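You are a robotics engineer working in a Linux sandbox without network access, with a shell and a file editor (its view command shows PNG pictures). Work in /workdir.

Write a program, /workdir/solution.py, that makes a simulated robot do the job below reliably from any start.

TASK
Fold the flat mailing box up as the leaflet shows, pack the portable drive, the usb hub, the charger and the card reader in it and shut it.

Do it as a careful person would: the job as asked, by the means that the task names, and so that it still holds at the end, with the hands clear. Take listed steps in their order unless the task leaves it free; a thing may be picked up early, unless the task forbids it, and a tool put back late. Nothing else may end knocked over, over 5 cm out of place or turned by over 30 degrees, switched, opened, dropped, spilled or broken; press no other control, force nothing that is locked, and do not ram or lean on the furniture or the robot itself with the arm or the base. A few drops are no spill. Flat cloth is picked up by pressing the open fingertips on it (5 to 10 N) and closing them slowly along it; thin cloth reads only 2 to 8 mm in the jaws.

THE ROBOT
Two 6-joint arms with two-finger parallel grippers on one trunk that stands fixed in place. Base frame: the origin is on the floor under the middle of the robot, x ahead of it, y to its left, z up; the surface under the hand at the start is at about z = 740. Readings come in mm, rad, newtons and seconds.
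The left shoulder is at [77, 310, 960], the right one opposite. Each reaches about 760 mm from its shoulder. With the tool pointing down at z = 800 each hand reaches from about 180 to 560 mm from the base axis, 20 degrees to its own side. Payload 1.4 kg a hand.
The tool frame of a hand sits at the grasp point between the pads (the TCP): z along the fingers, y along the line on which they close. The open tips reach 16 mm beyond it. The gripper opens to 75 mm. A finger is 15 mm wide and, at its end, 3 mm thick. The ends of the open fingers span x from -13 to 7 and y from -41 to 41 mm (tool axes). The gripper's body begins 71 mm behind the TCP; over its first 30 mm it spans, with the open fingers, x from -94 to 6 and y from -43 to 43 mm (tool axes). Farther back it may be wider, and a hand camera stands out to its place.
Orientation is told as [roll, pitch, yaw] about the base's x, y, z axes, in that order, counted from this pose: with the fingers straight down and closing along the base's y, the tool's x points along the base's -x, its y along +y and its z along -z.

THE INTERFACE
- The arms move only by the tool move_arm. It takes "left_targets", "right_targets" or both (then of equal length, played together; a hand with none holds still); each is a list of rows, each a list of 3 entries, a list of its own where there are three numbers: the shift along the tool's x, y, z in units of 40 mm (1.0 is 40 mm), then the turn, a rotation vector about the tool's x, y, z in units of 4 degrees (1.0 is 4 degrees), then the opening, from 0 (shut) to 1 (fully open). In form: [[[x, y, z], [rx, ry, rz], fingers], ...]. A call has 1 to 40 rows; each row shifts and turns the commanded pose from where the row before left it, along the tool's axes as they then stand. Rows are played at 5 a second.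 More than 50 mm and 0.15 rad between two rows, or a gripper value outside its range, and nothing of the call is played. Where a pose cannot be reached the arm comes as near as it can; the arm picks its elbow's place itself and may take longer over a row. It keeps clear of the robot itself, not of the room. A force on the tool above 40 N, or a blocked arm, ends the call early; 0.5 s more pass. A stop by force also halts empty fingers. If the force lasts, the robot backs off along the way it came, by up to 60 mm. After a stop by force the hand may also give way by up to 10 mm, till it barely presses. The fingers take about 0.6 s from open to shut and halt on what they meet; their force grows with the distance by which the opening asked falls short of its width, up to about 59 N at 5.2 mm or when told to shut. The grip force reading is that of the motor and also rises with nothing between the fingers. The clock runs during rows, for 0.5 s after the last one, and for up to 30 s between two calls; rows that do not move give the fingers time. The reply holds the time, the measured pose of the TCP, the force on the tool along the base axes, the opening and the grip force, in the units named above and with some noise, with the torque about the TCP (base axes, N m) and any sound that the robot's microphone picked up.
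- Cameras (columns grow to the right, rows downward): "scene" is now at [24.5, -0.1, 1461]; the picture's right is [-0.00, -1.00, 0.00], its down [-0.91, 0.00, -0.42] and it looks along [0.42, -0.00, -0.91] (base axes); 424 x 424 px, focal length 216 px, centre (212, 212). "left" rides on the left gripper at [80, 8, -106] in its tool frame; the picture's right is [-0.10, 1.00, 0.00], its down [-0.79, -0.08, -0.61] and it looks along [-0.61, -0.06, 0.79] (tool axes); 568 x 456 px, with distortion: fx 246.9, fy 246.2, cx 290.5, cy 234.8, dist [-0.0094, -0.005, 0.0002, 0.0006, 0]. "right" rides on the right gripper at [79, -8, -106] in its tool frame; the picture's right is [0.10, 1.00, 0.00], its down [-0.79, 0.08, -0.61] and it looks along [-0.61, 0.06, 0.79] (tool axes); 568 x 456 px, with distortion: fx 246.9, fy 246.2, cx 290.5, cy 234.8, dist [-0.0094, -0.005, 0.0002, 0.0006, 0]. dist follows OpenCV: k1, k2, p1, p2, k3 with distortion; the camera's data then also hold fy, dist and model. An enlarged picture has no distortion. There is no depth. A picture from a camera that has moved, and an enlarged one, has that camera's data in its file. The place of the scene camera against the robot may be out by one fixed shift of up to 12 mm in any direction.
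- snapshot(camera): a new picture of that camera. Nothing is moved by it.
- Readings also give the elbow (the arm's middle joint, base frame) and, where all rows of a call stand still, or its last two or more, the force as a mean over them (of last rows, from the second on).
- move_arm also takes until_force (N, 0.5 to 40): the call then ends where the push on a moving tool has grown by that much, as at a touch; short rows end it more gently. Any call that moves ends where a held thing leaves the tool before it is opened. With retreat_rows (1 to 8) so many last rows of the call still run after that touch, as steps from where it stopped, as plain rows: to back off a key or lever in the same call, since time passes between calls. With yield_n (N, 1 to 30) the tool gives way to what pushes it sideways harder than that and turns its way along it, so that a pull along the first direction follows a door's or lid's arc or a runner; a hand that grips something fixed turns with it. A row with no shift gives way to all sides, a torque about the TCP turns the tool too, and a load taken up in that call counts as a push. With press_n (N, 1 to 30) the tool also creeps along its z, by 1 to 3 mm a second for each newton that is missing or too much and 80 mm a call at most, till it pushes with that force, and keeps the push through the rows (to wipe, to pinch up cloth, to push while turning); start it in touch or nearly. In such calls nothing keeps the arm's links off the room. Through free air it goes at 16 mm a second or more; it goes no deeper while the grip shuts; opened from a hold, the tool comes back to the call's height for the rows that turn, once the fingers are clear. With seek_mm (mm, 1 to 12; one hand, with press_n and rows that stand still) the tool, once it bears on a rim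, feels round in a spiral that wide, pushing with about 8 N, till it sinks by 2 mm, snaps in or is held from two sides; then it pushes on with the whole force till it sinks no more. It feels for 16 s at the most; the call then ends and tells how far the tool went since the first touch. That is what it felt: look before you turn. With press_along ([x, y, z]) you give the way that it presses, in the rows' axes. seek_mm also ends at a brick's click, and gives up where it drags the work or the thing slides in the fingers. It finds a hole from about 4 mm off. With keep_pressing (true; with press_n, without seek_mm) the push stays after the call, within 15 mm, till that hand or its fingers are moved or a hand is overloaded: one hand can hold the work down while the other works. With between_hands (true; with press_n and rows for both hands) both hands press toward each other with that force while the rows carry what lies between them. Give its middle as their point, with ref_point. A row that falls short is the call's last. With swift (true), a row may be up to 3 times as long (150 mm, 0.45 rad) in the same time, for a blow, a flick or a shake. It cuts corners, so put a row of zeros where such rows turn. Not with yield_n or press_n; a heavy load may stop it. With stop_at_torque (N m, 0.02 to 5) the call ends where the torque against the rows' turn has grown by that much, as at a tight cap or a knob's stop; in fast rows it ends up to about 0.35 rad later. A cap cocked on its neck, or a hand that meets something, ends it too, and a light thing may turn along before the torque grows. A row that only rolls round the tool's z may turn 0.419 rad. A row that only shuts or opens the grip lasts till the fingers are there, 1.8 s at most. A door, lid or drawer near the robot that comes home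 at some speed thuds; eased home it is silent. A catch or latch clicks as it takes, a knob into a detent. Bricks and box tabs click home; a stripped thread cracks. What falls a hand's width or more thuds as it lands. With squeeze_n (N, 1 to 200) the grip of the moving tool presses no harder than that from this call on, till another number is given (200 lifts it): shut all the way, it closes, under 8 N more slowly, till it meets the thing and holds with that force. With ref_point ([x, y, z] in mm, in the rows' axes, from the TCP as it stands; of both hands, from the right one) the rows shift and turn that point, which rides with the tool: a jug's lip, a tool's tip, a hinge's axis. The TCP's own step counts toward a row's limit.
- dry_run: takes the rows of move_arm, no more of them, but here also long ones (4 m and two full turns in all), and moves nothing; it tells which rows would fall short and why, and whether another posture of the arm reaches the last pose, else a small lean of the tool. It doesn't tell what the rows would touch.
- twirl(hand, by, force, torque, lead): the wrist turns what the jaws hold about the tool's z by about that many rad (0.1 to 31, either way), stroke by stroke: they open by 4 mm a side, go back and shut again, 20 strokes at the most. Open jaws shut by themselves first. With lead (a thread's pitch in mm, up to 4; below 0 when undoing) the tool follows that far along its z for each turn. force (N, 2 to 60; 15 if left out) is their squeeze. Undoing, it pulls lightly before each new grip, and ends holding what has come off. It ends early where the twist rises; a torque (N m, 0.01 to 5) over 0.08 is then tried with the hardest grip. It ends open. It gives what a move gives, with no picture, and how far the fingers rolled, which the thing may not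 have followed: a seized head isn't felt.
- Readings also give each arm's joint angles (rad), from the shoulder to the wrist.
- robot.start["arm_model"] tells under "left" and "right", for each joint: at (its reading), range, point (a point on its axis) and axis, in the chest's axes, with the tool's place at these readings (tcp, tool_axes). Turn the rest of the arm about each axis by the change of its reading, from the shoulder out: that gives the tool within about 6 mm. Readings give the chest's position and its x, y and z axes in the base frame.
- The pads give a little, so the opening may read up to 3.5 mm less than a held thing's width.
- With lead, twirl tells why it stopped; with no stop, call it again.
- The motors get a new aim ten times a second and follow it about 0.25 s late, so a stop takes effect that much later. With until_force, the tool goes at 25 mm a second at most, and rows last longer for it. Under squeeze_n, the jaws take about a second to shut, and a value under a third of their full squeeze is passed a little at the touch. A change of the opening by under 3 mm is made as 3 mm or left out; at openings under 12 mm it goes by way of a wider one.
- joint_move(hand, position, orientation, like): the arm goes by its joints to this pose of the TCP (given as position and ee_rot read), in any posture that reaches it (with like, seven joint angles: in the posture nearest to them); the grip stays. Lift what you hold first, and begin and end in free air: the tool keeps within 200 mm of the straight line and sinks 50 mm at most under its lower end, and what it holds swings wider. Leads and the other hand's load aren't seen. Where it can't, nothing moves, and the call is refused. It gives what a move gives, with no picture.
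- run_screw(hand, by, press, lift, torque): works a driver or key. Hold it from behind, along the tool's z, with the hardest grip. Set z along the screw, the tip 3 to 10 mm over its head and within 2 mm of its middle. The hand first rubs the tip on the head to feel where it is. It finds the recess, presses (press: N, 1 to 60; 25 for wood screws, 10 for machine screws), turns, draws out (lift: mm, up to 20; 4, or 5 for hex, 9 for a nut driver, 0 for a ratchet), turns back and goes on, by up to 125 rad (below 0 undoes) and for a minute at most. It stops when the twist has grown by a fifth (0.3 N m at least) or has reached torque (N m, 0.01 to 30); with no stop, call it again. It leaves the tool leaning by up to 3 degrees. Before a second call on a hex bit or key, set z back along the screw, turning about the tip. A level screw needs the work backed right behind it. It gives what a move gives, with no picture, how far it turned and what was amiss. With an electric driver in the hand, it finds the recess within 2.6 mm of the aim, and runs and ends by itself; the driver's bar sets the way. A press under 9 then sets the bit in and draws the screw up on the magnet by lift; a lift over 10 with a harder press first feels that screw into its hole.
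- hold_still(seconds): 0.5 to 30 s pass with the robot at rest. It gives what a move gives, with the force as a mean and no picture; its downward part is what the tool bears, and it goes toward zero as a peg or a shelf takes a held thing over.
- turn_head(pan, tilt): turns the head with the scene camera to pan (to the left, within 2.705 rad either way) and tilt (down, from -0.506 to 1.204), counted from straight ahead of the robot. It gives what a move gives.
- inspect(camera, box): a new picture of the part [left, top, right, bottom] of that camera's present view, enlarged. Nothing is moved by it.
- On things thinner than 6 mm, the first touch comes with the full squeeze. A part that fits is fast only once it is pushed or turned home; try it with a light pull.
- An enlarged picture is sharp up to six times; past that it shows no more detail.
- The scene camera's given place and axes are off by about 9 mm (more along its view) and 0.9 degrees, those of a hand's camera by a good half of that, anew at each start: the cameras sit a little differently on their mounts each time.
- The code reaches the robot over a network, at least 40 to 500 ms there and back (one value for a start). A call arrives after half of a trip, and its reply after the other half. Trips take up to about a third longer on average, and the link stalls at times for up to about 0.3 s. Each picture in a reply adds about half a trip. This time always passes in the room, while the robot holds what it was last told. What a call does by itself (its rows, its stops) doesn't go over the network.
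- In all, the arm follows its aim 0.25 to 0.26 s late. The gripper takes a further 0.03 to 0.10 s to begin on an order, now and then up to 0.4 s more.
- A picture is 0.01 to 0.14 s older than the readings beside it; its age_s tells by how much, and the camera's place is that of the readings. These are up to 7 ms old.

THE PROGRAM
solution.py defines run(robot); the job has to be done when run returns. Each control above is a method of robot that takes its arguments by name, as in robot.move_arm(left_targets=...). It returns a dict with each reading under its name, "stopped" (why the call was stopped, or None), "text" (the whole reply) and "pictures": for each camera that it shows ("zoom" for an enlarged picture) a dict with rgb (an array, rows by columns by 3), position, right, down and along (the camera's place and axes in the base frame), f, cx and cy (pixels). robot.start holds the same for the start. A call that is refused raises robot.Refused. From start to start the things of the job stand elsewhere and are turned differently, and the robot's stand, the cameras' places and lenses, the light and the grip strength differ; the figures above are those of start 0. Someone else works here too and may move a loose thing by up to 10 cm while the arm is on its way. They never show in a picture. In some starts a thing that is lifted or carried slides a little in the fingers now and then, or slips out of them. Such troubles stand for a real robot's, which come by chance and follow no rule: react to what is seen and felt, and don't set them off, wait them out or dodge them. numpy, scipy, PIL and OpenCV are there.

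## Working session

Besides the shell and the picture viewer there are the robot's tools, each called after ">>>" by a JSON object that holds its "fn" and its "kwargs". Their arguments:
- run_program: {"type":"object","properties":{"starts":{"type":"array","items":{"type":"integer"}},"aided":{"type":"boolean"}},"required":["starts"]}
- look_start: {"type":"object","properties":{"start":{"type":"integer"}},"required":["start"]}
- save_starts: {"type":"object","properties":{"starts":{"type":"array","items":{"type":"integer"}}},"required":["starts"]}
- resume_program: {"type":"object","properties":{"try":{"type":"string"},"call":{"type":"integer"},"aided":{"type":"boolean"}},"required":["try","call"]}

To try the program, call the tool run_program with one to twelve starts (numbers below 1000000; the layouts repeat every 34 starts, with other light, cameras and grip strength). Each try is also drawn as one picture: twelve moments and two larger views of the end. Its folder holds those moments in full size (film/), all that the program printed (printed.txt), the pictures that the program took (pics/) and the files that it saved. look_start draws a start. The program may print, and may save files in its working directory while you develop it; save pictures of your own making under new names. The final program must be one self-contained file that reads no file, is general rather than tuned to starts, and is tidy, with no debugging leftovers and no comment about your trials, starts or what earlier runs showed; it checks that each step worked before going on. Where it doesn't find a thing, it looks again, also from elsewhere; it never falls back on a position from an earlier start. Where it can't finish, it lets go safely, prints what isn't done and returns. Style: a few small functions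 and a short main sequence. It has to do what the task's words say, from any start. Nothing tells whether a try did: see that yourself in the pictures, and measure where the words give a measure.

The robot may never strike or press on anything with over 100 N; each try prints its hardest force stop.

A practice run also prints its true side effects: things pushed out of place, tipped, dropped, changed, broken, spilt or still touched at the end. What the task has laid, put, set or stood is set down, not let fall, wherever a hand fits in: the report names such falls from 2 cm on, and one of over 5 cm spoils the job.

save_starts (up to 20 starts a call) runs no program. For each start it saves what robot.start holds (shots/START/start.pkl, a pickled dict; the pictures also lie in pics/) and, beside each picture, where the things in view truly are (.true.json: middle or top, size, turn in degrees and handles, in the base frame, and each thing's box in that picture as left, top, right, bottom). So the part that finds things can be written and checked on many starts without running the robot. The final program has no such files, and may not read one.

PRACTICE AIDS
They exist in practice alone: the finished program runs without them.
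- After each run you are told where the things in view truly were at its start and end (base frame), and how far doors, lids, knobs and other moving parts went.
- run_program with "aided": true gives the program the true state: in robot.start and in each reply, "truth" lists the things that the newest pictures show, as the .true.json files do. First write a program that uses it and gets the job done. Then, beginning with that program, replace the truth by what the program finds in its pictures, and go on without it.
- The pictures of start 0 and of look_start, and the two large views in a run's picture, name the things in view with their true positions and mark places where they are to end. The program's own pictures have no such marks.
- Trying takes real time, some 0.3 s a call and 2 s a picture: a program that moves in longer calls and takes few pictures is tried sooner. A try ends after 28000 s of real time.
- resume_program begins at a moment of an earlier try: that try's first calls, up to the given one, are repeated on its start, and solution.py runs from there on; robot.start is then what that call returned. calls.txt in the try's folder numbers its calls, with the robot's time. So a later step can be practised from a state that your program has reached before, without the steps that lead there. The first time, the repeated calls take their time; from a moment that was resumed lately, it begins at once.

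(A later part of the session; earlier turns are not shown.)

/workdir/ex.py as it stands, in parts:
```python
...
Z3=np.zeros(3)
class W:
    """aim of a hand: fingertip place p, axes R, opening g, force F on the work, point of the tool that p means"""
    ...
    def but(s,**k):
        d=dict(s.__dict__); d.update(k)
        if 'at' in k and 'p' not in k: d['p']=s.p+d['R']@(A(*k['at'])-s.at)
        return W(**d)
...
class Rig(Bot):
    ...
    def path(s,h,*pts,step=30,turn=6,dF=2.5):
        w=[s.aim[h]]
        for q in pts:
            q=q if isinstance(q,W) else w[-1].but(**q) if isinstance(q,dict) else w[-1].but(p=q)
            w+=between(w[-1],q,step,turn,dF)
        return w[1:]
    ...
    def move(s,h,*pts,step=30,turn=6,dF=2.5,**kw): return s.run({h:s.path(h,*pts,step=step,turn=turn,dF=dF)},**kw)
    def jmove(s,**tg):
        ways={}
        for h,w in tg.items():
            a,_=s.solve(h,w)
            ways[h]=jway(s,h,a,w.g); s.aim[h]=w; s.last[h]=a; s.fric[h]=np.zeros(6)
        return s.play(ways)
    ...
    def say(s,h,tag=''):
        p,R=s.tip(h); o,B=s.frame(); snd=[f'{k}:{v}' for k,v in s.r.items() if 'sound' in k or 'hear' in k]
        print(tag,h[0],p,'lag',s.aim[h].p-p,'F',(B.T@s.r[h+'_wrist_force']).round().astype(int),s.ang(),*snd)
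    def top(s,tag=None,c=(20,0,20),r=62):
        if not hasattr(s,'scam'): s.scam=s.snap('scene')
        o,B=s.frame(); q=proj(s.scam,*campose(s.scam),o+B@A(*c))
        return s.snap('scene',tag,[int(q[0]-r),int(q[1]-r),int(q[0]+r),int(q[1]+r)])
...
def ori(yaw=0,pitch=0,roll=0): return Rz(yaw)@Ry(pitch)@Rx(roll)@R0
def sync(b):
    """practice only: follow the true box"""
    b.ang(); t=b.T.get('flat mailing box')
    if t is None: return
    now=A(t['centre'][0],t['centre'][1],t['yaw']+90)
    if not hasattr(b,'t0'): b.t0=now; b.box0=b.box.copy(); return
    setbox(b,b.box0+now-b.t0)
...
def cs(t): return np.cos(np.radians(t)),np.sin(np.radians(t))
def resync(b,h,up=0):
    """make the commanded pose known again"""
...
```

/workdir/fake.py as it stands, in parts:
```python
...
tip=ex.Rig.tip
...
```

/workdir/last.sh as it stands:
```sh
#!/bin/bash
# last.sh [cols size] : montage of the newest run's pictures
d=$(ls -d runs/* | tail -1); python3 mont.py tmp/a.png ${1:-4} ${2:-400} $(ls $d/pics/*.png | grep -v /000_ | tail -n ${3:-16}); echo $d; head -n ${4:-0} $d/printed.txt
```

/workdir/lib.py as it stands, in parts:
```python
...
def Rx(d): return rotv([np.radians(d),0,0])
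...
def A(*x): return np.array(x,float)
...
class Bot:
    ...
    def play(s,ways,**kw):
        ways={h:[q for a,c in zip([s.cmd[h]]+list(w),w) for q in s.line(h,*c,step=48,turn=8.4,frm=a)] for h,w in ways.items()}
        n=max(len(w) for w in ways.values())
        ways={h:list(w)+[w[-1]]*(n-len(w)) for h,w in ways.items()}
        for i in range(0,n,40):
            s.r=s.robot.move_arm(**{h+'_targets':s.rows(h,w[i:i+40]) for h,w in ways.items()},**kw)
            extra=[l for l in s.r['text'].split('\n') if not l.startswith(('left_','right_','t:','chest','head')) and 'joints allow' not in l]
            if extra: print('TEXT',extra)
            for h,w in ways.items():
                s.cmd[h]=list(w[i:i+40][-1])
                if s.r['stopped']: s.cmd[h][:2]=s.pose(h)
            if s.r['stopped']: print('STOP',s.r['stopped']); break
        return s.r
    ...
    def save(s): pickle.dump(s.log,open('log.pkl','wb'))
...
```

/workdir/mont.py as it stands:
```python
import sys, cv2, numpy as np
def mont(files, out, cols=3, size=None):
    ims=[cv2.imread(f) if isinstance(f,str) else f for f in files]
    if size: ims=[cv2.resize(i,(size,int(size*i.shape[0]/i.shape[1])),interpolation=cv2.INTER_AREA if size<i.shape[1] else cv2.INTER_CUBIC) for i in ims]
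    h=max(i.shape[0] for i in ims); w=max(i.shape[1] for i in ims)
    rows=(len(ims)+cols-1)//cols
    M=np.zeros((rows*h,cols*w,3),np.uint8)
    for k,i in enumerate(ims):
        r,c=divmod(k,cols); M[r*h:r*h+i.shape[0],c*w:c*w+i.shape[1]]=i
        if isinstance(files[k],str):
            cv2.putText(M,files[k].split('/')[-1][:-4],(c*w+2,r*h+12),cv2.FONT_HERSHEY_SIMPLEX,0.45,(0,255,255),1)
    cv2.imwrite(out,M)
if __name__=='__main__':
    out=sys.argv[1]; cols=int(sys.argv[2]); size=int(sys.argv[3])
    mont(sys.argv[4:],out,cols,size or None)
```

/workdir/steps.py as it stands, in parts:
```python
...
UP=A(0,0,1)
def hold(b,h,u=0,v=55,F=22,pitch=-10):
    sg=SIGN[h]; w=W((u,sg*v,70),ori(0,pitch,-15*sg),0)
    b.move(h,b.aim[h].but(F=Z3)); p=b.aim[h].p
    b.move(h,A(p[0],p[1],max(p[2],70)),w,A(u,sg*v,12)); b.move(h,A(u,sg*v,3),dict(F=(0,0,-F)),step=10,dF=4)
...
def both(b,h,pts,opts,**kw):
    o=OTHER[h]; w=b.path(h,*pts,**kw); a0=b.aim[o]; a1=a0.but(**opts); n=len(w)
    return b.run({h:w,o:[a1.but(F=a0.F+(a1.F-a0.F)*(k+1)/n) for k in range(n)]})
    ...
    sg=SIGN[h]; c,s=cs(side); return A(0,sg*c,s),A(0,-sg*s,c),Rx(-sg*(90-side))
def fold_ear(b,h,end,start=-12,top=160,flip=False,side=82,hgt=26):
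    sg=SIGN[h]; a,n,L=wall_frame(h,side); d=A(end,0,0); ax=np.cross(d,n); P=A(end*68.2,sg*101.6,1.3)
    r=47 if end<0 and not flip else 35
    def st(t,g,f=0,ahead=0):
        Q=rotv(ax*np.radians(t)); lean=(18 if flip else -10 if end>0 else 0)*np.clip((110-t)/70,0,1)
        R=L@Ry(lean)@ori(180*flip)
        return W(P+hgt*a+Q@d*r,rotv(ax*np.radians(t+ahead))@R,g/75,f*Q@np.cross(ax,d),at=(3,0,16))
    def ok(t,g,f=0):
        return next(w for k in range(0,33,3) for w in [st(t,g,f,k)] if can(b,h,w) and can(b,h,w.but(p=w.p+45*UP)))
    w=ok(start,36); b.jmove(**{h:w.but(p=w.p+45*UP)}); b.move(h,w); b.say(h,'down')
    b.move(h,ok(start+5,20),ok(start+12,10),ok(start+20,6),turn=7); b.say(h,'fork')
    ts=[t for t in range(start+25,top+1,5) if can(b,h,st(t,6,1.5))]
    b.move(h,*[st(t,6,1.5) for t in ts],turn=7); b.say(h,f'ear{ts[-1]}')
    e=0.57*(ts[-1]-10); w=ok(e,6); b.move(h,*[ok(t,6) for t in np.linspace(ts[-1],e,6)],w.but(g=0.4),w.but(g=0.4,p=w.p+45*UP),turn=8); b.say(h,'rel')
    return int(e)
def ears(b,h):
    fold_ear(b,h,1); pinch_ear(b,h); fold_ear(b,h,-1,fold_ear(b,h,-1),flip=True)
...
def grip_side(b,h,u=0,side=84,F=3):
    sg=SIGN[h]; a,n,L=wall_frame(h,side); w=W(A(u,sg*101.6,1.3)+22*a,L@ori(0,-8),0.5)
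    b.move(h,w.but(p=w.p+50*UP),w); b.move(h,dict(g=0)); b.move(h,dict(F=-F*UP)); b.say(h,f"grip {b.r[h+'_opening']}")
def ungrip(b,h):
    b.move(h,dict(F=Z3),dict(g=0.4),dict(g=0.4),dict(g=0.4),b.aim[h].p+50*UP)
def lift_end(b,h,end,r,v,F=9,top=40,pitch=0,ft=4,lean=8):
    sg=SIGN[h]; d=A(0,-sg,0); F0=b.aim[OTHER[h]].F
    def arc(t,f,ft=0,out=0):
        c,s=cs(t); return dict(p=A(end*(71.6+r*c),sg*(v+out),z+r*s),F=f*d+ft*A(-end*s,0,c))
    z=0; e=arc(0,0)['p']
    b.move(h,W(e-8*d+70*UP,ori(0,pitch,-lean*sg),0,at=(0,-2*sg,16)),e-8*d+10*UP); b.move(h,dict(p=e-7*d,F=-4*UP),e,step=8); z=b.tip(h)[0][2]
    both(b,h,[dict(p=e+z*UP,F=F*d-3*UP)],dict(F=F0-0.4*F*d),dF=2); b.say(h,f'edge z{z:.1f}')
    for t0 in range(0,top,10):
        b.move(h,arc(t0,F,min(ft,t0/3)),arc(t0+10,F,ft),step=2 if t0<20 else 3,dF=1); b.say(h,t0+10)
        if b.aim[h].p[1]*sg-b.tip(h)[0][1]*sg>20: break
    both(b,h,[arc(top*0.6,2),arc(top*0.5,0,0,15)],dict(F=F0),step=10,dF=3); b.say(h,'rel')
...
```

>>> {"fn": "run_program", "kwargs": {"starts": [0], "aided": true}}

```text
start 0: the program ran to its end; ended at 216 s after 85 calls; force stops 0; side effects: parcel right side is still touched; picture: runs/024_start0/film.png
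truly, at the start (base frame, mm): flat mailing box middle [350.0, -32.0, 741.0], turned -90.0 degrees; portable drive middle [295.0, 263.0, 748.0], turned -107.0 degrees; flat mailing box inside top [352.0, -32.0, 743.0], turned -90.0 degrees; usb hub middle [529.0, 177.0, 749.0], turned -27.0 degrees; charger middle [278.0, -281.0, 750.0], turned 28.0 degrees; card reader middle [498.0, -258.0, 748.0], turned -143.0 degrees; key brush middle [245.0, 445.0, 781.0], turned -90.0 degrees; lens pen middle [245.0, 505.0, 773.0], turned -90.0 degrees; flat mailing box right side middle [350.0, -156.0, 741.0], turned to 0.0 degrees (shut 90.0, open 0.0); flat mailing box right front ear middle [253.0, -156.0, 741.0], turned to -0.0 degrees (shut 90.0, open 0.0); air bulb middle [245.0, 385.0, 784.0], turned -90.0 degrees; flat mailing box front wall middle [256.0, -32.0, 741.0], turned to -0.0 degrees (shut 90.0, open 0.0); flat mailing box wall top middle [230.0, -32.0, 741.0], turned to -0.0 degrees (shut 90.0, open 0.0); flat mailing box inner wall middle [205.0, -32.0, 741.0], turned to 0.0 degrees (shut 90.0, open 0.0); flat mailing box right back ear middle [444.0, -156.0, 741.0], turned to 0.0 degrees (shut 90.0, open 0.0); flat mailing box back wall middle [445.0, -32.0, 741.0], turned to -0.0 degrees (shut 90.0, open 0.0)
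truly, at the end (base frame, mm): flat mailing box middle [352.0, -28.0, 741.0], turned -90.0 degrees; portable drive middle [295.0, 263.0, 748.0], turned -107.0 degrees; flat mailing box inside top [354.0, -28.0, 743.0], turned -90.0 degrees; usb hub middle [529.0, 177.0, 749.0], turned -27.0 degrees; charger middle [278.0, -281.0, 750.0], turned 28.0 degrees; card reader middle [498.0, -258.0, 748.0], turned -143.0 degrees; flat mailing box right side middle [352.0, -132.0, 764.0], turned to 83.1 degrees (shut 90.0, open 0.0); flat mailing box left front ear middle [280.0, 52.0, 771.0], turned to 82.6 degrees (shut 90.0, open 0.0); flat mailing box right front ear middle [257.0, -140.0, 763.0], turned to -17.1 degrees (shut 90.0, open 0.0); flat mailing box left side middle [352.0, 80.0, 763.0], turned to 75.0 degrees (shut 90.0, open 0.0); flat mailing box front wall middle [258.0, -28.0, 742.0], turned to 0.9 degrees (shut 90.0, open 0.0); flat mailing box wall top middle [232.0, -28.0, 742.0], turned to -0.0 degrees (shut 90.0, open 0.0); flat mailing box inner wall middle [207.0, -28.0, 743.0], turned to -0.0 degrees (shut 90.0, open 0.0); flat mailing box back wall middle [446.0, -27.0, 741.0], turned to 0.0 degrees (shut 90.0, open 0.0); flat mailing box left back ear middle [419.0, 55.0, 770.0], turned to 92.3 degrees (shut 90.0, open 0.0); flat mailing box right lid wing middle [538.0, -141.0, 742.0], turned to 0.1 degrees (shut 90.0, open 0.0)
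truly, parts that move: flat mailing box right side turns from 90 (shut) to 0 (open) degrees: 0 at the start, 0 to 153.1 on the way, 83.1 at the end; flat mailing box right front ear turns from 90 (shut) to 0 (open) degrees: -0 at the start, -48 to -0 on the way, -17.1 at the end; flat mailing box front wall turns from 90 (shut) to 0 (open) degrees: -0 at the start, -0 to 1.3 on the way, 0.9 at the end; flat mailing box wall top turns from 90 (shut) to 0 (open) degrees: -0 at the start, -0 to -0 on the way, -0 at the end; flat mailing box inner wall turns from 90 (shut) to 0 (open) degrees: 0 at the start, 0 to 0 on the way, -0 at the end; flat mailing box right back ear turns from 90 (shut) to 0 (open) degrees: 0 at the start, -48 to 0 on the way, -18.9 at the end; flat mailing box back wall turns from 90 (shut) to 0 (open) degrees: -0 at the start, -0.7 to 0.3 on the way, 0 at the end; flat mailing box left side turns from 90 (shut) to 0 (open) degrees: 0 at the start, 0 to 160.7 on the way, 75 at the end
 -73.5  33.4] lag [-0.4 -2.3 -2.2] F [-1 -1 -1] FW=1 LBE=-37 LFE=-33 LS=86 RBE=-12 RFE=-11 RS=67 | 352,-22,742 y0 t0
ear158 r [-33.8 -95.5  27.2] lag [-1.9  3.3  1.7] F [0 0 1] FW=1 LBE=-37 LFE=-33 LS=85 RBE=-11 RFE=-10 RS=66 | 352,-24,742 y0 t0
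rel r [-72.3 -69.3  77.4] lag [ 0.6 -1.4 -0.5] F [0 1 0] FW=1 LBE=-37 LFE=-33 LS=85 RBE=-11 RFE=-10 RS=66 | 352,-24,742 y0 t0
grip 2.1 r [ -0.9 -99.6  22.9] lag [ 0.9 -4.3  0.3] F [0 0 4] FW=1 LBE=-37 LFE=-33 LS=85 RBE=-19 RFE=-17 RS=83 | 353,-27,742 y0 t0
down l [101.3 112.7  26.5] lag [ 1.1 -0.3 -0.5] F [ 0 -1  0] FW=1 LBE=-32 LS=81 RBE=-19 RFE=-17 RS=83 | 352,-27,742 y0 t0
fork l [104.  102.3  28.2] lag [-1.1 -1.9 -0.5] F [0 1 0] FW=1 LBE=2 LS=82 RBE=-19 RFE=-17 RS=83 | 352,-27,741 y0 t0
ear143 l [38.8 90.7 28.2] lag [ 1.4 -6.4  1.8] F [ 1 -1  0] FW=1 LBE=149 LFE=-34 LS=81 RBE=-19 RFE=-17 RS=83 | 352,-27,742 y0 t0
rel l [76.9 73.1 75.4] lag [-0.1 -1.5  1.4] F [-1  0 -1] FW=1 LBE=76 LS=80 RBE=-19 RFE=-17 RS=83 | 352,-27,742 y0 t0
down l [85.1 94.2 25.7] lag [2.7 1.6 0.2] F [-1  0  0] FW=1 LBE=76 LS=80 RBE=-19 RFE=-17 RS=83 | 352,-27,742 y0 t0
130 l [50.6 92.7 26.4] lag [-4.2 -1.  -0.2] F [ 3 -2 -1] FW=1 LBE=128 LFE=-33 LS=80 RBE=-19 RFE=-17 RS=83 | 352,-27,742 y0 t0
flat 4.8 l [ 46.7 101.8  26.1] lag [-12.4   0.4  -0.8] F [ 3 -1  0] FW=1 LBE=172 LFE=-33 LS=84 RBE=-19 RFE=-17 RS=83 | 351,-27,741 y0 t0
rel l [77.3 90.4 65.1] lag [-0.3 -1.   1.4] F [-1  0  0] FW=1 LBE=92 LS=81 RBE=-19 RFE=-17 RS=83 | 351,-27,742 y0 t0
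down l [-115.5  116.8   24.8] lag [ 1.3 -1.9  0.9] F [0 0 1] FW=1 LBE=92 LFE=-33 LS=82 RBE=-19 RFE=-17 RS=83 | 351,-27,741 y0 t0
fork l [-118.5  102.6   24.8] lag [ 3.8 -3.9  3.2] F [0 0 1] FW=1 LBE=92 LS=80 RBE=-19 RFE=-17 RS=83 | 351,-27,742 y0 t0
ear78 l [-78.   58.9  30.9] lag [-0.   0.8  2.6] F [0 0 0] FW=1 LBE=92 LFE=78 LS=82 RBE=-19 RFE=-17 RS=83 | 352,-27,742 y0 t0
rel l [-104.9   75.7   78.8] lag [ 0.1  0.4 -2.6] F [ 0  0 -1] FW=1 LBE=92 LFE=37 LS=82 RBE=-19 RFE=-17 RS=83 | 352,-27,741 y0 t0
down l [-97.4  86.6  29.8] lag [ 1.6 -2.7  0.2] F [-1  1  1] FW=1 LBE=92 LFE=37 LS=82 RBE=-19 RFE=-17 RS=83 | 352,-27,741 y0 t0
fork l [-86.8  77.4  32.2] lag [ 0.  -1.5 -1. ] F [0 1 0] FW=1 LBE=92 LFE=56 LS=82 RBE=-19 RFE=-17 RS=83 | 352,-27,741 y0 t0
ear158 l [-36.6  96.7  27.3] lag [ 0.9 -4.5  1.6] F [ 0 -1  0] FW=1 LBE=92 LFE=158 LS=76 RBE=-19 RFE=-17 RS=83 | 352,-28,741 y0 t0
rel l [-70.5  72.3  77.5] lag [-1.1 -1.6 -0.6] F [-2  1 -2] FW=1 LBE=92 LFE=83 LS=75 RBE=-19 RFE=-17 RS=83 | 352,-28,741 y0 t0
```

```bash
cd /workdir && head -32 runs/024_start0/printed.txt | cut -c1-170; ./last.sh 4 380 4
```

```text
edge z0.9 r [  -3.1 -141.2    1.4] lag [ 3.1 -5.5 -0.5] F [  1 -13   2]  | 350,-32,741 y0 t0
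52 r [ 16.1 -69.8  40.2] lag [-16.1 -59.5  -3.8] F [ 1  0 -1] RS=13 | 350,-32,741 y0 t0
rel r [  -3.9 -156.2   16.3] lag [3.9 1.5 3.7] F [ 0 -1  1] RS=13 | 350,-32,741 y0 t0
under r [  -1.6 -141.1    5.3] lag [ 1.6 -3.6 -2.4] F [ 1 -4  1] RS=13 | 350,-32,741 y0 t0
70 r [  -0.3 -111.4   39. ] lag [ 0.3 -4.4 -4.9] F [ 0 -4  1] RS=74 | 350,-32,741 y0 t0
over r [ -0.5 -69.5  17.6] lag [ 0.5  2.  -3.5] F [-1 -7 23] RBE=-48 RFE=-48 RS=153 | 350,-32,741 y0 t0
rel r [  -0.4 -111.4   59.5] lag [0.4 1.4 0.5] F [0 1 0] RBE=-36 RFE=-36 RS=83 | 350,-32,741 y0 t0
edge z-0.0 l [ -0.8 141.   -0.1] lag [0.8 5.7 0. ] F [ 0 14  5] RBE=-36 RFE=-36 RS=83 | 350,-32,741 y0 t0
52 l [ -0.8 132.3  26.2] lag [ 0.8 -3.   9.2] F [-1 12  1] LS=35 RBE=-36 RFE=-36 RS=83 | 350,-32,741 y0 t0
rel l [ -0.2 154.   18.7] lag [0.2 0.7 1.3] F [ 1 -1 -1] LS=13 RBE=-36 RFE=-36 RS=83 | 350,-32,741 y0 t0
under l [ -0.3 141.2   3.8] lag [ 0.3  3.5 -1.8] F [-3  4  1] LS=13 RBE=-36 RFE=-36 RS=83 | 350,-32,741 y0 t0
70 l [ -0.1 112.   38.5] lag [ 0.1  3.8 -4.3] F [1 3 1] LS=73 RBE=-36 RFE=-36 RS=83 | 350,-32,741 y0 t0
over l [ 0.5 65.6 15. ] lag [-0.5  1.9 -0.8] F [-2 10 24] LBE=-74 LFE=-74 LS=161 RBE=-36 RFE=-36 RS=83 | 351,-32,741 y0 t0
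rel l [ -1.8 110.8  59.1] lag [ 1.8 -0.8  0.9] F [ 2  0 -1] LBE=-37 LFE=-37 LS=84 RBE=-36 RFE=-36 RS=83 | 351,-32,741 y0 t0
EARS
grip 2.1 l [ -1.3 103.3  20.9] lag [1.3 0.6 2.3] F [1 0 3] LBE=-37 LFE=-37 LS=83 RBE=-36 RFE=-36 RS=83 | 351,-32,741 y0 t0
down r [ 107.7 -109.5   41.7] lag [ -5.2  -2.9 -15.7] F [-2 -1  6] LBE=-37 LFE=-37 LS=84 RBE=-31 RS=80 | 351,-33,742 y0 t0
fork r [104.1 -98.8  24.8] lag [-1.3 -1.6  2.9] F [ 0 -1  0] LBE=-37 LFE=-37 LS=84 RBE=-28 RS=81 | 351,-33,742 y0 t0
ear143 r [ 29.7 -94.   25.1] lag [10.5  9.7  4.8] F [2 1 0] LBE=-37 LFE=-37 LS=84 RBE=-28 RFE=-35 RS=81 | 351,-33,742 y0 t0
rel r [ 75.5 -72.   78.1] lag [ 1.3  0.4 -1.3] F [ 0  0 -1] LBE=-37 LFE=-37 LS=84 RBE=-28 RS=81 | 351,-33,742 y0 t0
down r [ 91.5 -92.9  28.4] lag [-3.8 -2.9 -2.5] F [0 0 2] LBE=-37 LFE=-37 LS=84 RBE=-32 RS=80 | 351,-33,742 y0 t0
130 r [ 64.8 -87.   28.7] lag [-18.4  -4.7  -2.5] F [3 0 0] LBE=-37 LFE=-37 LS=84 RBE=-41 RS=82 | 346,-31,742 y-2 t0
flat 0.0 r [  33.9 -102.1   24.7] lag [ 0.4 -0.1  0.7] F [ 1  1 -1] LBE=-37 LFE=-37 LS=84 RBE=-35 RFE=-32 RS=80 | 348,-33,742 y-1 t0
rel r [ 76.9 -89.6  66.5] lag [ 0.1  0.3 -0. ] F [1 0 0] LBE=-37 LFE=-37 LS=83 RBE=-29 RS=73 | 351,-37,743 y-1 t1
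down r [-114.4 -112.7   42.9] lag [  0.2  -2.2 -17.2] F [-1 -3 26] LBE=-37 LFE=-37 LS=83 RFE=-24 RS=78 | 351,-37,742 y-1 t0
fork r [-122.1 -124.1   28.8] lag [ 7.4 25.3 -0.8] F [ 1 -5  7] BW=-1 FW=1 LBE=-37 LFE=-33 LS=84 RFE=-3 RS=40 | 348,-31,742 y-2 t1
ear78 r [-72.6 -55.6  32.5] lag [-5.4 -4.1  0.9] F [ 1 -1  0] FW=1 LBE=-37 LFE=-33 LS=86 RBE=-12 RFE=-10 RS=66 | 351,-21,742 y0 t0
rel r [-105.6  -74.    77.2] lag [ 0.8 -2.1 -1.1] F [ 0  0 -2] FW=1 LBE=-37 LFE=-33 LS=86 RFE=-11 RS=66 | 352,-22,742 y0 t0
down r [-99.4 -84.9  29.4] lag [3.7 1.  0.6] F [-1 -1  1] FW=1 LBE=-37 LFE=-33 LS=86 RBE=-12 RFE=-11 RS=67 | 352,-22,742 y0 t0
fork r [-86.4 -73.5  33.4] lag [-0.4 -2.3 -2.2] F [-1 -1 -1] FW=1 LBE=-37 LFE=-33 LS=86 RBE=-12 RFE=-11 RS=67 | 352,-22,742 y0 t0
ear158 r [-33.8 -95.5  27.2] lag [-1.9  3.3  1.7] F [0 0 1] FW=1 LBE=-37 LFE=-33 LS=85 RBE=-11 RFE=-10 RS=66 | 352,-24,742 y0 t0
rel r [-72.3 -69.3  77.4] lag [ 0.6 -1.4 -0.5] F [0 1 0] FW=1 LBE=-37 LFE=-33 LS=85 RBE=-11 RFE=-10 RS=66 | 352,-24,742 y0 t0
runs/024_start0
```

View /workdir/tmp/a.png

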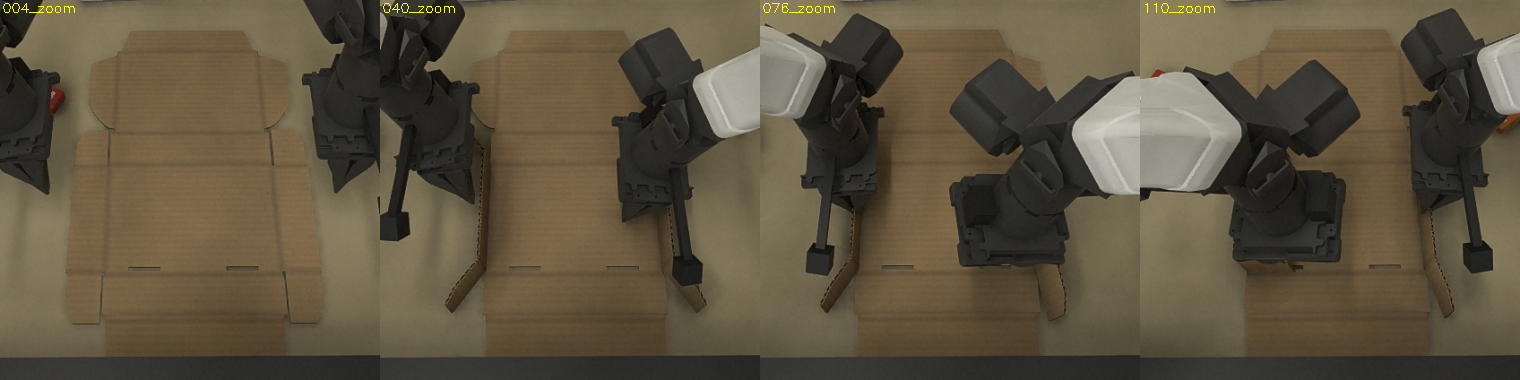

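```bash
cd /workdir && python3 - <<'E'
s=open('/workdir/steps.py').read()
s=s.replace("start=-12,top=160","start=-22,top=160").replace("w=ok(start,36)","w=ok(start,36 if flip else 48)").replace("ok(start+5,20),ok(start+12,10),ok(start+20,6)","ok(start+5,24),ok(start+12,12),ok(start+20,6)")
s=s.replace("return W(P+hgt*a+Q@d*r,rotv","return W(P+hgt*a+Q@d*r+n*np.clip((t-100)/10,0,5),rotv")
s=s.replace("def hold(b,h,u=0,v=55,F=22,pitch=-10):\n    sg=SIGN[h]; w=W((u,sg*v,70),ori(0,pitch,-15*sg),0)","def hold(b,h,u=0,v=55,F=22,pitch=-10,yaw=0):\n    sg=SIGN[h]; w=W((u,sg*v,70),Rx(-15*sg)@ori(-yaw*sg,pitch),0)")
i=s.index('def lift_end')
s=s[:i]+'''def flap(end,t,psi,r,hinge=48):
    c,s=cs(t); c2,s2=cs(t+psi)
    return A(end*(71.6+hinge*c+(r-hinge)*c2),0,1.3+hinge*s+(r-hinge)*s2),A(-end*s2,0,c2)
def lift_end(b,h,end,r,v,F,steps,pitch=0,lean=8,up=1,ft=3.5):
    sg=SIGN[h]; d=A(0,-sg,0); F0=b.aim[OTHER[h]].F
    def arc(t,psi,f,ft=0,out=0):
        p,T=flap(end,t,psi,r); return dict(p=p+A(0,sg*(v+out),z),F=f*d+ft*T)
    z=0; e=arc(0,0,0)['p']*[1,1,0]
    b.move(h,W(e-9*d+70*UP,ori(0,pitch,-lean*sg),0,at=(0,-2*sg,16)),e-9*d+10*UP); b.move(h,dict(p=e-8*d,F=-4*UP),e-4*d,step=8); z=b.tip(h)[0][2]-1.3
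    t,psi=steps[0]; b.aim[h]=b.aim[h].but(at=(0,-2*sg,17-up))
    both(b,h,[dict(p=A(*(arc(t,psi,0)['p'][:2]),z+up+0.3),F=F*d-3*UP)],dict(F=F0-0.5*F*d),dF=2); b.say(h,f'edge z{z:.1f}')
    for t,psi in steps[1:]:
        b.move(h,arc(t,psi,F,ft+psi/15),step=2 if t<=20 else 4,dF=0.7); b.say(h,(t,psi))
        if b.aim[h].p[1]*sg-b.tip(h)[0][1]*sg>20: break
    both(b,h,[arc(t*0.8,psi*0.5,F*0.5,1),arc(t*0.6,psi*0.4,0,0,3),arc(t*0.6,psi*0.4,0,0,18)],dict(F=F0),step=10,dF=3); b.say(h,'rel')
def roll_over(b,h,v=-25):
    sg=SIGN[h]; R=ori(-90*sg)
    def st(u,z,g=0,F=Z3): return W((u-g/2,v,z),R,g/75,F)
    def arc(psi,g,f,rho=35):
        c,s=cs(psi); return st(-70+rho*s-2*c,47+rho*c+2*s,g,f*A(c,0,-s))
    b.move(h,A(*b.aim[h].p[:2],115)); b.jmove(**{h:st(-130,115)}); b.move(h,st(-130,68)); b.say(h,'behind')
    b.move(h,st(-100,76,0,(3,0,0)),arc(0,0,5),arc(20,0,6),arc(40,0,7),step=8); b.say(h,40)
    b.move(h,arc(60,20,7),arc(75,45,8),arc(90,58,8),step=6); b.say(h,90)
    b.move(h,st(-37,38,50,(0,0,-8)),st(-39,28,38,(0,0,-8)),st(-42,20,32,(0,0,-4)),step=5); b.say(h,'down')
    for g in (24,16,12,8,4):
        b.move(h,st(-73+max(g,9.4)/2+g/2,20,g),step=5); b.say(h,f"{g} o{b.r[h+'_opening']} f{b.r[h+'_finger_force']}")
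    b.move(h,dict(g=0.3),dict(g=0.3),dict(g=0.3)); b.say(h,'open'); b.move(h,b.aim[h].p+70*UP); b.say(h,'rel')
'''
open('/workdir/steps.py','w').write(s)
E
cat > solution.py <<'E'
import sys; sys.path.insert(0,'/workdir')
from steps import *
def run(robot):
    b=Rig(robot,'/workdir/cal0.pkl')
    try: go(b)
    finally: b.save()
def go(b):
    b.t0=A(350,-32,0); b.box0=b.box.copy()
    b.go('right',g=0.4); resync(b,'right',50); resync(b,'left'); b.top(); b.move('right',b.aim['right'].p+UP); sync(b)
    grip_side(b,'left',u=10); ears(b,'right'); b.top(); ungrip(b,'left'); print('FRONT')
    b.jmove(right=W((-120,-130,90),ori(0,7,8),0)); sync(b)
    hold(b,'left',u=-42,v=30,F=28,pitch=0)
    lift_end(b,'right',-1,78,97,14,[(0,0),(10,0),(20,0),(30,0),(38,0)],pitch=7); b.top()
    hold(b,'left',u=12,v=30,F=28,pitch=5); sync(b)
    lift_end(b,'right',-1,78,97,12,[(10,0),(20,0),(35,0),(50,0),(65,5),(80,10),(92,15),(94,30),(94,45),(94,60)],pitch=7,lean=13,up=12); b.top()
    hold(b,'left',u=22,v=62,F=25,pitch=0,yaw=30); sync(b); print('ROLL')
    roll_over(b,'right'); b.top()
E
python3 fake.py
```

```text
FRONT
ROLL
ok 161.8
```

>>> {"fn": "resume_program", "kwargs": {"try": "runs/024_start0", "call": 85, "aided": true}}

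```text
start 0: the program ran to its end; ended at 377 s after 77 calls; force stops 1, the hardest at 40 N; side effects: none; picture: runs/025_start0/film.png
truly, at the start (base frame, mm): flat mailing box middle [350.0, -32.0, 741.0], turned -90.0 degrees; portable drive middle [295.0, 263.0, 748.0], turned -107.0 degrees; flat mailing box inside top [352.0, -32.0, 743.0], turned -90.0 degrees; usb hub middle [529.0, 177.0, 749.0], turned -27.0 degrees; charger middle [278.0, -281.0, 750.0], turned 28.0 degrees; card reader middle [498.0, -258.0, 748.0], turned -143.0 degrees; key brush middle [245.0, 445.0, 781.0], turned -90.0 degrees; lens pen middle [245.0, 505.0, 773.0], turned -90.0 degrees; flat mailing box right side middle [350.0, -156.0, 741.0], turned to 0.0 degrees (shut 90.0, open 0.0); flat mailing box right front ear middle [253.0, -156.0, 741.0], turned to -0.0 degrees (shut 90.0, open 0.0); air bulb middle [245.0, 385.0, 784.0], turned -90.0 degrees; flat mailing box front wall middle [256.0, -32.0, 741.0], turned to -0.0 degrees (shut 90.0, open 0.0); flat mailing box wall top middle [230.0, -32.0, 741.0], turned to -0.0 degrees (shut 90.0, open 0.0); flat mailing box inner wall middle [205.0, -32.0, 741.0], turned to 0.0 degrees (shut 90.0, open 0.0); flat mailing box right back ear middle [444.0, -156.0, 741.0], turned to 0.0 degrees (shut 90.0, open 0.0); flat mailing box back wall middle [445.0, -32.0, 741.0], turned to -0.0 degrees (shut 90.0, open 0.0)
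truly, at the end (base frame, mm): flat mailing box middle [346.0, -13.0, 741.0], turned -96.0 degrees; portable drive middle [295.0, 263.0, 748.0], turned -107.0 degrees; flat mailing box inside top [348.0, -13.0, 743.0], turned -96.0 degrees; usb hub middle [529.0, 177.0, 749.0], turned -27.0 degrees; charger middle [278.0, -281.0, 750.0], turned 28.0 degrees; flat mailing box left side middle [356.0, 90.0, 764.0], turned to 83.3 degrees (shut 90.0, open 0.0); flat mailing box left back ear middle [420.0, 59.0, 767.0], turned to 92.2 degrees (shut 90.0, open 0.0); flat mailing box left front ear middle [282.0, 69.0, 767.0], turned to 82.4 degrees (shut 90.0, open 0.0); flat mailing box inner wall middle [218.0, -1.0, 789.0], turned to 1.3 degrees (shut 90.0, open 0.0); flat mailing box wall top middle [237.0, -3.0, 772.0], turned to 1.2 degrees (shut 90.0, open 0.0); flat mailing box front wall middle [257.0, -5.0, 756.0], turned to 39.0 degrees (shut 90.0, open 0.0); flat mailing box right front ear middle [265.0, -85.0, 770.0], turned to 79.3 degrees (shut 90.0, open 0.0); flat mailing box back wall middle [440.0, -22.0, 742.0], turned to 0.0 degrees (shut 90.0, open 0.0); flat mailing box right side middle [335.0, -120.0, 764.0], turned to 76.5 degrees (shut 90.0, open 0.0); flat mailing box right back ear middle [405.0, -101.0, 769.0], turned to 92.0 degrees (shut 90.0, open 0.0); flat mailing box left lid wing middle [542.0, 82.0, 742.0], turned to 0.2 degrees (shut 90.0, open 0.0)
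truly, parts that move: flat mailing box right side turns from 90 (shut) to 0 (open) degrees: 0 at the start, 0 to 153.1 on the way, 76.5 at the end; flat mailing box right front ear turns from 90 (shut) to 0 (open) degrees: -0 at the start, -48 to 152.6 on the way, 79.3 at the end; flat mailing box front wall turns from 90 (shut) to 0 (open) degrees: -0 at the start, -0 to 76.2 on the way, 39 at the end; flat mailing box wall top turns from 90 (shut) to 0 (open) degrees: -0 at the start, -1 to 2.7 on the way, 1.2 at the end; flat mailing box inner wall turns from 90 (shut) to 0 (open) degrees: 0 at the start, -2.1 to 1.4 on the way, 1.3 at the end; flat mailing box right back ear turns from 90 (shut) to 0 (open) degrees: 0 at the start, -48 to 172.1 on the way, 92 at the end; flat mailing box back wall turns from 90 (shut) to 0 (open) degrees: -0 at the start, -0.7 to 0.3 on the way, 0 at the end; flat mailing box left side turns from 90 (shut) to 0 (open) degrees: 0 at the start, 0 to 160.7 on the way, 83.3 at the end
']
TEXT ['stops so far: 1, the hardest at 40 N']
TEXT ['stops so far: 1, the hardest at 40 N']
ROLL
TEXT ['stops so far: 1, the hardest at 40 N']
TEXT ['stops so far: 1, the hardest at 40 N']
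TEXT ['stops so far: 1, the hardest at 40 N']
behind r [-129.8  -17.1   72. ] lag [-0.2 -7.9 -4. ] F [1 0 0] FW=39 IW=1 LBE=92 LFE=82 LS=83 RBE=92 RFE=79 RS=76 WT=1 | 346,-13,741 y-6 t0
TEXT ['right hand out of reach, approached as far as the arm can: row 10 (row 10: the arm would meet the other arm; short by 8.0 mm and 0.0 rad)', 'the right forearm leant on something, up to 6 N', 'stops so far: 1, the hardest at 40 N']
40 r [-45.4 -10.   88.9] lag [ -3.6 -15.  -13.8] F [-2 -1 -1] FW=39 IW=1 LBE=92 LFE=82 LS=83 RBE=92 RFE=79 RS=76 WT=1 | 346,-13,741 y-6 t0
TEXT ['the right forearm leant on something, up to 5 N', 'stops so far: 1, the hardest at 40 N']
90 r [-84.1 -22.3  50.8] lag [20.1 -2.7 -1.8] F [0 0 0] FW=39 IW=1 LBE=92 LFE=82 LS=83 RBE=92 RFE=79 RS=76 WT=1 | 346,-13,741 y-6 t0
TEXT ['stops so far: 1, the hardest at 40 N']
down r [-77.4 -23.9  29.5] lag [19.4 -1.1 -9.5] F [-1 -1  0] FW=39 IW=1 LBE=92 LFE=82 LS=83 RBE=92 RFE=79 RS=76 WT=1 | 346,-13,741 y-6 t0
TEXT ['stops so far: 1, the hardest at 40 N']
24 o24.0 f0.0 r [-78.2 -21.2  34. ] lag [ 17.2  -3.8 -14. ] F [0 0 0] FW=39 IW=1 LBE=92 LFE=82 LS=83 RBE=92 RFE=79 RS=76 WT=1 | 346,-13,741 y-6 t0
TEXT ['stops so far: 1, the hardest at 40 N']
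16 o15.9 f0.0 r [-81.3 -17.7  37.7] lag [ 16.3  -7.3 -17.7] F [ 1  1 -1] FW=39 IW=1 LBE=92 LFE=82 LS=83 RBE=92 RFE=79 RS=76 WT=1 | 346,-13,741 y-6 t0
TEXT ['stops so far: 1, the hardest at 40 N']
12 o12.0 f0.1 r [-83. -17.  38.] lag [ 16.  -8. -18.] F [0 0 0] FW=39 IW=1 LBE=92 LFE=82 LS=83 RBE=92 RFE=79 RS=76 WT=1 | 346,-13,741 y-6 t0
TEXT ['stops so far: 1, the hardest at 40 N']
8 o8.1 f0.2 r [-84.1 -17.7  37.7] lag [ 15.8  -7.3 -17.7] F [ 1  1 -1] FW=39 IW=1 LBE=92 LFE=82 LS=83 RBE=92 RFE=79 RS=76 WT=1 | 346,-13,741 y-6 t0
TEXT ['stops so far: 1, the hardest at 40 N']
4 o3.9 f0.0 r [-84.6 -18.6  38.1] lag [ 16.3  -6.4 -18.1] F [1 1 0] FW=39 IW=1 LBE=92 LFE=82 LS=83 RBE=92 RFE=79 RS=76 WT=1 | 346,-13,741 y-6 t0
TEXT ['stops so far: 1, the hardest at 40 N']
open r [-84.7 -18.7  38.1] lag [ 16.4  -6.3 -18.1] F [ 0  1 -1] FW=39 IW=1 LBE=92 LFE=82 LS=83 RBE=92 RFE=79 RS=76 WT=1 | 346,-13,741 y-6 t0
TEXT ['stops so far: 1, the hardest at 40 N']
rel r [-84.1 -20.1 109.8] lag [ 15.8  -4.9 -19.8] F [0 0 0] FW=39 IW=1 LBE=92 LFE=82 LS=83 RBE=92 RFE=79 RS=76 WT=1 | 346,-13,741 y-6 t0
```

```bash
cd /workdir && sed -i "s/'t:','chest','head'))/'t:','chest','head','stops so far'))/" lib.py; grep -v "stops so far: 1, the hardest at 40 N'\]$" runs/025_start0/printed.txt | head -48 | cut -c1-190; grep -n "force" runs/025_start0/printed.txt | head -3;  ./last.sh 4 380 4
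```

```text
resync right [-0.2  0.2 -0.2] [0.1 0.1 0. ]
resync left [-0.1  0.   0.1] [-0.  -0.1 -0. ]
grip 2.1 l [  8.5 104.3  19.5] lag [ 1.5 -0.4  3.6] F [0 0 4] FW=1 LBE=92 LFE=82 LS=84 RBE=-19 RFE=-17 RS=81 | 352,-27,742 y0 t0
down r [  99.3 -116.1   24.7] lag [ 1.3 -2.1  0.6] F [0 0 1] FW=1 LBE=92 LFE=82 LS=84 RBE=-19 RS=81 | 352,-27,741 y0 t0
fork r [ 104.  -106.6   26.9] lag [-0.8  0.2 -0. ] F [ 0 -1  0] FW=1 LBE=92 LFE=82 LS=84 RBE=-6 RS=81 | 352,-27,741 y0 t0
ear148 r [ 34.9 -89.   28.4] lag [3.6 6.9 1.9] F [2 1 0] FW=1 LBE=92 LFE=82 LS=84 RBE=149 RFE=-17 RS=75 | 351,-27,741 y0 t0
rel r [ 73.9 -72.5  77.6] lag [ 1.2  1.3 -0.8] F [ 0  0 -1] FW=1 LBE=92 LFE=82 LS=84 RBE=77 RS=76 | 352,-28,741 y0 t0
down r [ 83.7 -95.   25.5] lag [ 4.  -0.8  0.4] F [-1  0  1] FW=1 LBE=92 LFE=82 LS=84 RBE=77 RS=76 | 352,-28,741 y0 t0
130 r [ 49.7 -91.9  25.6] lag [-3.4  0.2  0.6] F [ 2  0 -1] FW=1 LBE=92 LFE=82 LS=84 RBE=128 RFE=-17 RS=80 | 352,-28,741 y0 t0
flat 4.8 r [  45.5 -101.4   26.3] lag [-11.2  -0.9  -0.9] F [3 0 0] FW=1 LBE=92 LFE=82 LS=84 RBE=172 RFE=-17 RS=84 | 351,-28,742 y-1 t0
rel r [ 77.3 -90.9  66.6] lag [-0.3  1.6 -0.1] F [-1  0  0] FW=1 LBE=92 LFE=82 LS=84 RBE=92 RS=78 | 351,-28,741 y-1 t0
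down r [-113.8 -123.7   22.1] lag [2.  1.1 2.5] F [0 1 1] FW=1 LBE=92 LFE=82 LS=84 RBE=92 RFE=-17 RS=78 | 351,-28,741 y-1 t0
fork r [-118.1 -108.3   23.5] lag [2.9 1.5 3.3] F [1 0 1] FW=1 LBE=92 LFE=82 LS=84 RBE=92 RFE=-6 RS=78 | 351,-28,741 y-1 t0
ear78 r [-77.7 -57.9  30.9] lag [-0.3 -1.8  2.6] F [ 0 -1  0] FW=1 LBE=92 LFE=82 LS=84 RBE=92 RFE=77 RS=81 | 351,-28,741 y0 t0
rel r [-106.   -74.6   77.7] lag [ 1.1 -1.5 -1.5] F [-1  0  0] FW=1 LBE=92 LFE=82 LS=84 RBE=92 RFE=37 RS=81 | 351,-28,741 y0 t0
down r [-97.6 -86.8  27.2] lag [1.8 3.  2.8] F [0 1 0] FW=1 LBE=92 LFE=82 LS=84 RBE=92 RFE=37 RS=81 | 351,-28,741 y0 t0
fork r [-88.7 -76.5  31.4] lag [ 1.9  0.7 -0.2] F [ 0  0 -1] FW=1 LBE=92 LFE=82 LS=84 RBE=92 RFE=55 RS=81 | 351,-28,742 y0 t0
ear158 r [-35.7 -91.9  29. ] lag [0.  4.6 0.6] F [0 1 1] FW=1 LBE=92 LFE=82 LS=84 RBE=92 RFE=153 RS=77 | 352,-28,741 y0 t0
rel r [-71.7 -69.5  77.6] lag [ 0.  -1.3 -0.7] F [ 0  0 -2] FW=1 LBE=92 LFE=82 LS=84 RBE=92 RFE=80 RS=78 | 352,-28,741 y0 t0
FRONT
edge z1.7 r [-150.   -92.4    4.5] lag [ 0.4 -4.6 -1.5] F [ -1 -13  -2] FW=1 LBE=92 LFE=82 LS=84 RBE=92 RFE=80 RS=78 | 352,-28,741 y-1 t0
(10, 0) r [-149.1  -91.3   18.3] lag [ 0.6 -5.7 -1.8] F [ -2 -11  -4] FW=12 LBE=92 LFE=82 LS=84 RBE=92 RFE=80 RS=78 WT=1 | 352,-29,741 y-1 t0
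(20, 0) r [-145.6  -90.3   31.8] lag [ 0.7 -6.7 -2.1] F [ -2 -12  -4] FW=22 IW=1 LBE=92 LFE=82 LS=84 RBE=92 RFE=80 RS=78 WT=3 | 351,-29,741 y-1 t0
(30, 0) r [-138.8  -90.1   44.3] lag [-0.4 -6.9 -2.3] F [ -2 -12  -4] FW=33 IW=1 LBE=92 LFE=82 LS=84 RBE=92 RFE=80 RS=78 WT=3 | 351,-29,741 y-2 t0
(38, 0) r [-130.8  -90.1   53.8] lag [-2.3 -6.9 -2.8] F [ -1 -13  -4] FW=43 IW=1 LBE=92 LFE=82 LS=84 RBE=92 RFE=80 RS=78 WT=3 | 351,-29,741 y-2 t0
rel r [-144.7 -115.    34.1] lag [ 1.2 -0.  -0.8] F [ 1  1 -1] FW=16 IW=1 LBE=92 LFE=82 LS=84 RBE=92 RFE=80 RS=78 WT=1 | 351,-29,741 y-2 t0
edge z2.1 r [-148.9  -94.2   16.2] lag [ 0.5 -2.8 -1.8] F [ -2 -12   0] FW=17 IW=1 LBE=92 LFE=82 LS=84 RBE=92 RFE=80 RS=78 WT=1 | 351,-29,741 y-3 t0
(20, 0) r [-143.1  -90.8   34. ] lag [-1.8 -6.2 -3.8] F [ -2 -10  -4] FW=36 IW=-2 LBE=92 LFE=82 LS=83 RBE=92 RFE=80 RS=78 WT=-1 | 350,-28,741 y-4 t0
(35, 0) r [-129.8  -88.4   50.4] lag [-5.7 -8.6 -2.2] F [-3 -8 -5] FW=56 IW=-2 LBE=92 LFE=83 LS=83 RBE=92 RFE=80 RS=78 | 349,-27,741 y-4 t0
(50, 0) r [-112.6  -86.    63.6] lag [ -9.2 -11.   -0.4] F [-2 -8 -7] FW=76 IW=1 LBE=92 LFE=87 LS=83 RBE=92 RFE=86 RS=76 WT=2 | 348,-26,742 y-5 t0
TEXT ['stops so far: 1, the hardest at 40 N', 'stopped in row 6 (left hand): the force on the tool passed its limit at 40 N (the readings are from after the stop); the commanded pose is now 
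STOP stopped in row 6 (left hand): the force on the tool passed its limit at 40 N (the readings are from after the stop); the commanded pose is now the measured one
(65, 5) r [-98.8 -94.6  70.3] lag [0. 0. 0.] F [0 0 0] FW=40 IW=1 LBE=92 LFE=83 LS=83 RBE=92 RFE=80 RS=76 WT=1 | 348,-25,741 y-5 t0
(80, 10) r [-32.7 -35.4 106.7] lag [-47.3 -61.6 -26. ] F [-1 -1  1] FW=40 IW=1 LBE=92 LFE=83 LS=83 RBE=92 RFE=80 RS=76 WT=1 | 348,-25,741 y-5 t0
rel r [-121.8 -107.7   63.8] lag [-0.4 -7.3 -1. ] F [1 1 0] FW=39 IW=1 LBE=92 LFE=82 LS=83 RBE=92 RFE=79 RS=76 WT=1 | 347,-16,741 y-6 t0
ROLL
behind r [-129.8  -17.1   72. ] lag [-0.2 -7.9 -4. ] F [1 0 0] FW=39 IW=1 LBE=92 LFE=82 LS=83 RBE=92 RFE=79 RS=76 WT=1 | 346,-13,741 y-6 t0
40 r [-45.4 -10.   88.9] lag [ -3.6 -15.  -13.8] F [-2 -1 -1] FW=39 IW=1 LBE=92 LFE=82 LS=83 RBE=92 RFE=79 RS=76 WT=1 | 346,-13,741 y-6 t0
90 r [-84.1 -22.3  50.8] lag [20.1 -2.7 -1.8] F [0 0 0] FW=39 IW=1 LBE=92 LFE=82 LS=83 RBE=92 RFE=79 RS=76 WT=1 | 346,-13,741 y-6 t0
down r [-77.4 -23.9  29.5] lag [19.4 -1.1 -9.5] F [-1 -1  0] FW=39 IW=1 LBE=92 LFE=82 LS=83 RBE=92 RFE=79 RS=76 WT=1 | 346,-13,741 y-6 t0
24 o24.0 f0.0 r [-78.2 -21.2  34. ] lag [ 17.2  -3.8 -14. ] F [0 0 0] FW=39 IW=1 LBE=92 LFE=82 LS=83 RBE=92 RFE=79 RS=76 WT=1 | 346,-13,741 y-6 t0
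16 o15.9 f0.0 r [-81.3 -17.7  37.7] lag [ 16.3  -7.3 -17.7] F [ 1  1 -1] FW=39 IW=1 LBE=92 LFE=82 LS=83 RBE=92 RFE=79 RS=76 WT=1 | 346,-13,741 y-6 t0
12 o12.0 f0.1 r [-83. -17.  38.] lag [ 16.  -8. -18.] F [0 0 0] FW=39 IW=1 LBE=92 LFE=82 LS=83 RBE=92 RFE=79 RS=76 WT=1 | 346,-13,741 y-6 t0
8 o8.1 f0.2 r [-84.1 -17.7  37.7] lag [ 15.8  -7.3 -17.7] F [ 1  1 -1] FW=39 IW=1 LBE=92 LFE=82 LS=83 RBE=92 RFE=79 RS=76 WT=1 | 346,-13,741 y-6 t0
4 o3.9 f0.0 r [-84.6 -18.6  38.1] lag [ 16.3  -6.4 -18.1] F [1 1 0] FW=39 IW=1 LBE=92 LFE=82 LS=83 RBE=92 RFE=79 RS=76 WT=1 | 346,-13,741 y-6 t0
open r [-84.7 -18.7  38.1] lag [ 16.4  -6.3 -18.1] F [ 0  1 -1] FW=39 IW=1 LBE=92 LFE=82 LS=83 RBE=92 RFE=79 RS=76 WT=1 | 346,-13,741 y-6 t0
rel r [-84.1 -20.1 109.8] lag [ 15.8  -4.9 -19.8] F [0 0 0] FW=39 IW=1 LBE=92 LFE=82 LS=83 RBE=92 RFE=79 RS=76 WT=1 | 346,-13,741 y-6 t0
31:TEXT ['stops so far: 1, the hardest at 40 N', 'stopped in row 6 (left hand): the force on the tool passed its limit at 40 N (the readings are from after the stop); the commanded pose is now the measured one']
32:STOP stopped in row 6 (left hand): the force on the tool passed its limit at 40 N (the readings are from after the stop); the commanded pose is now the measured one
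runs/025_start0
```

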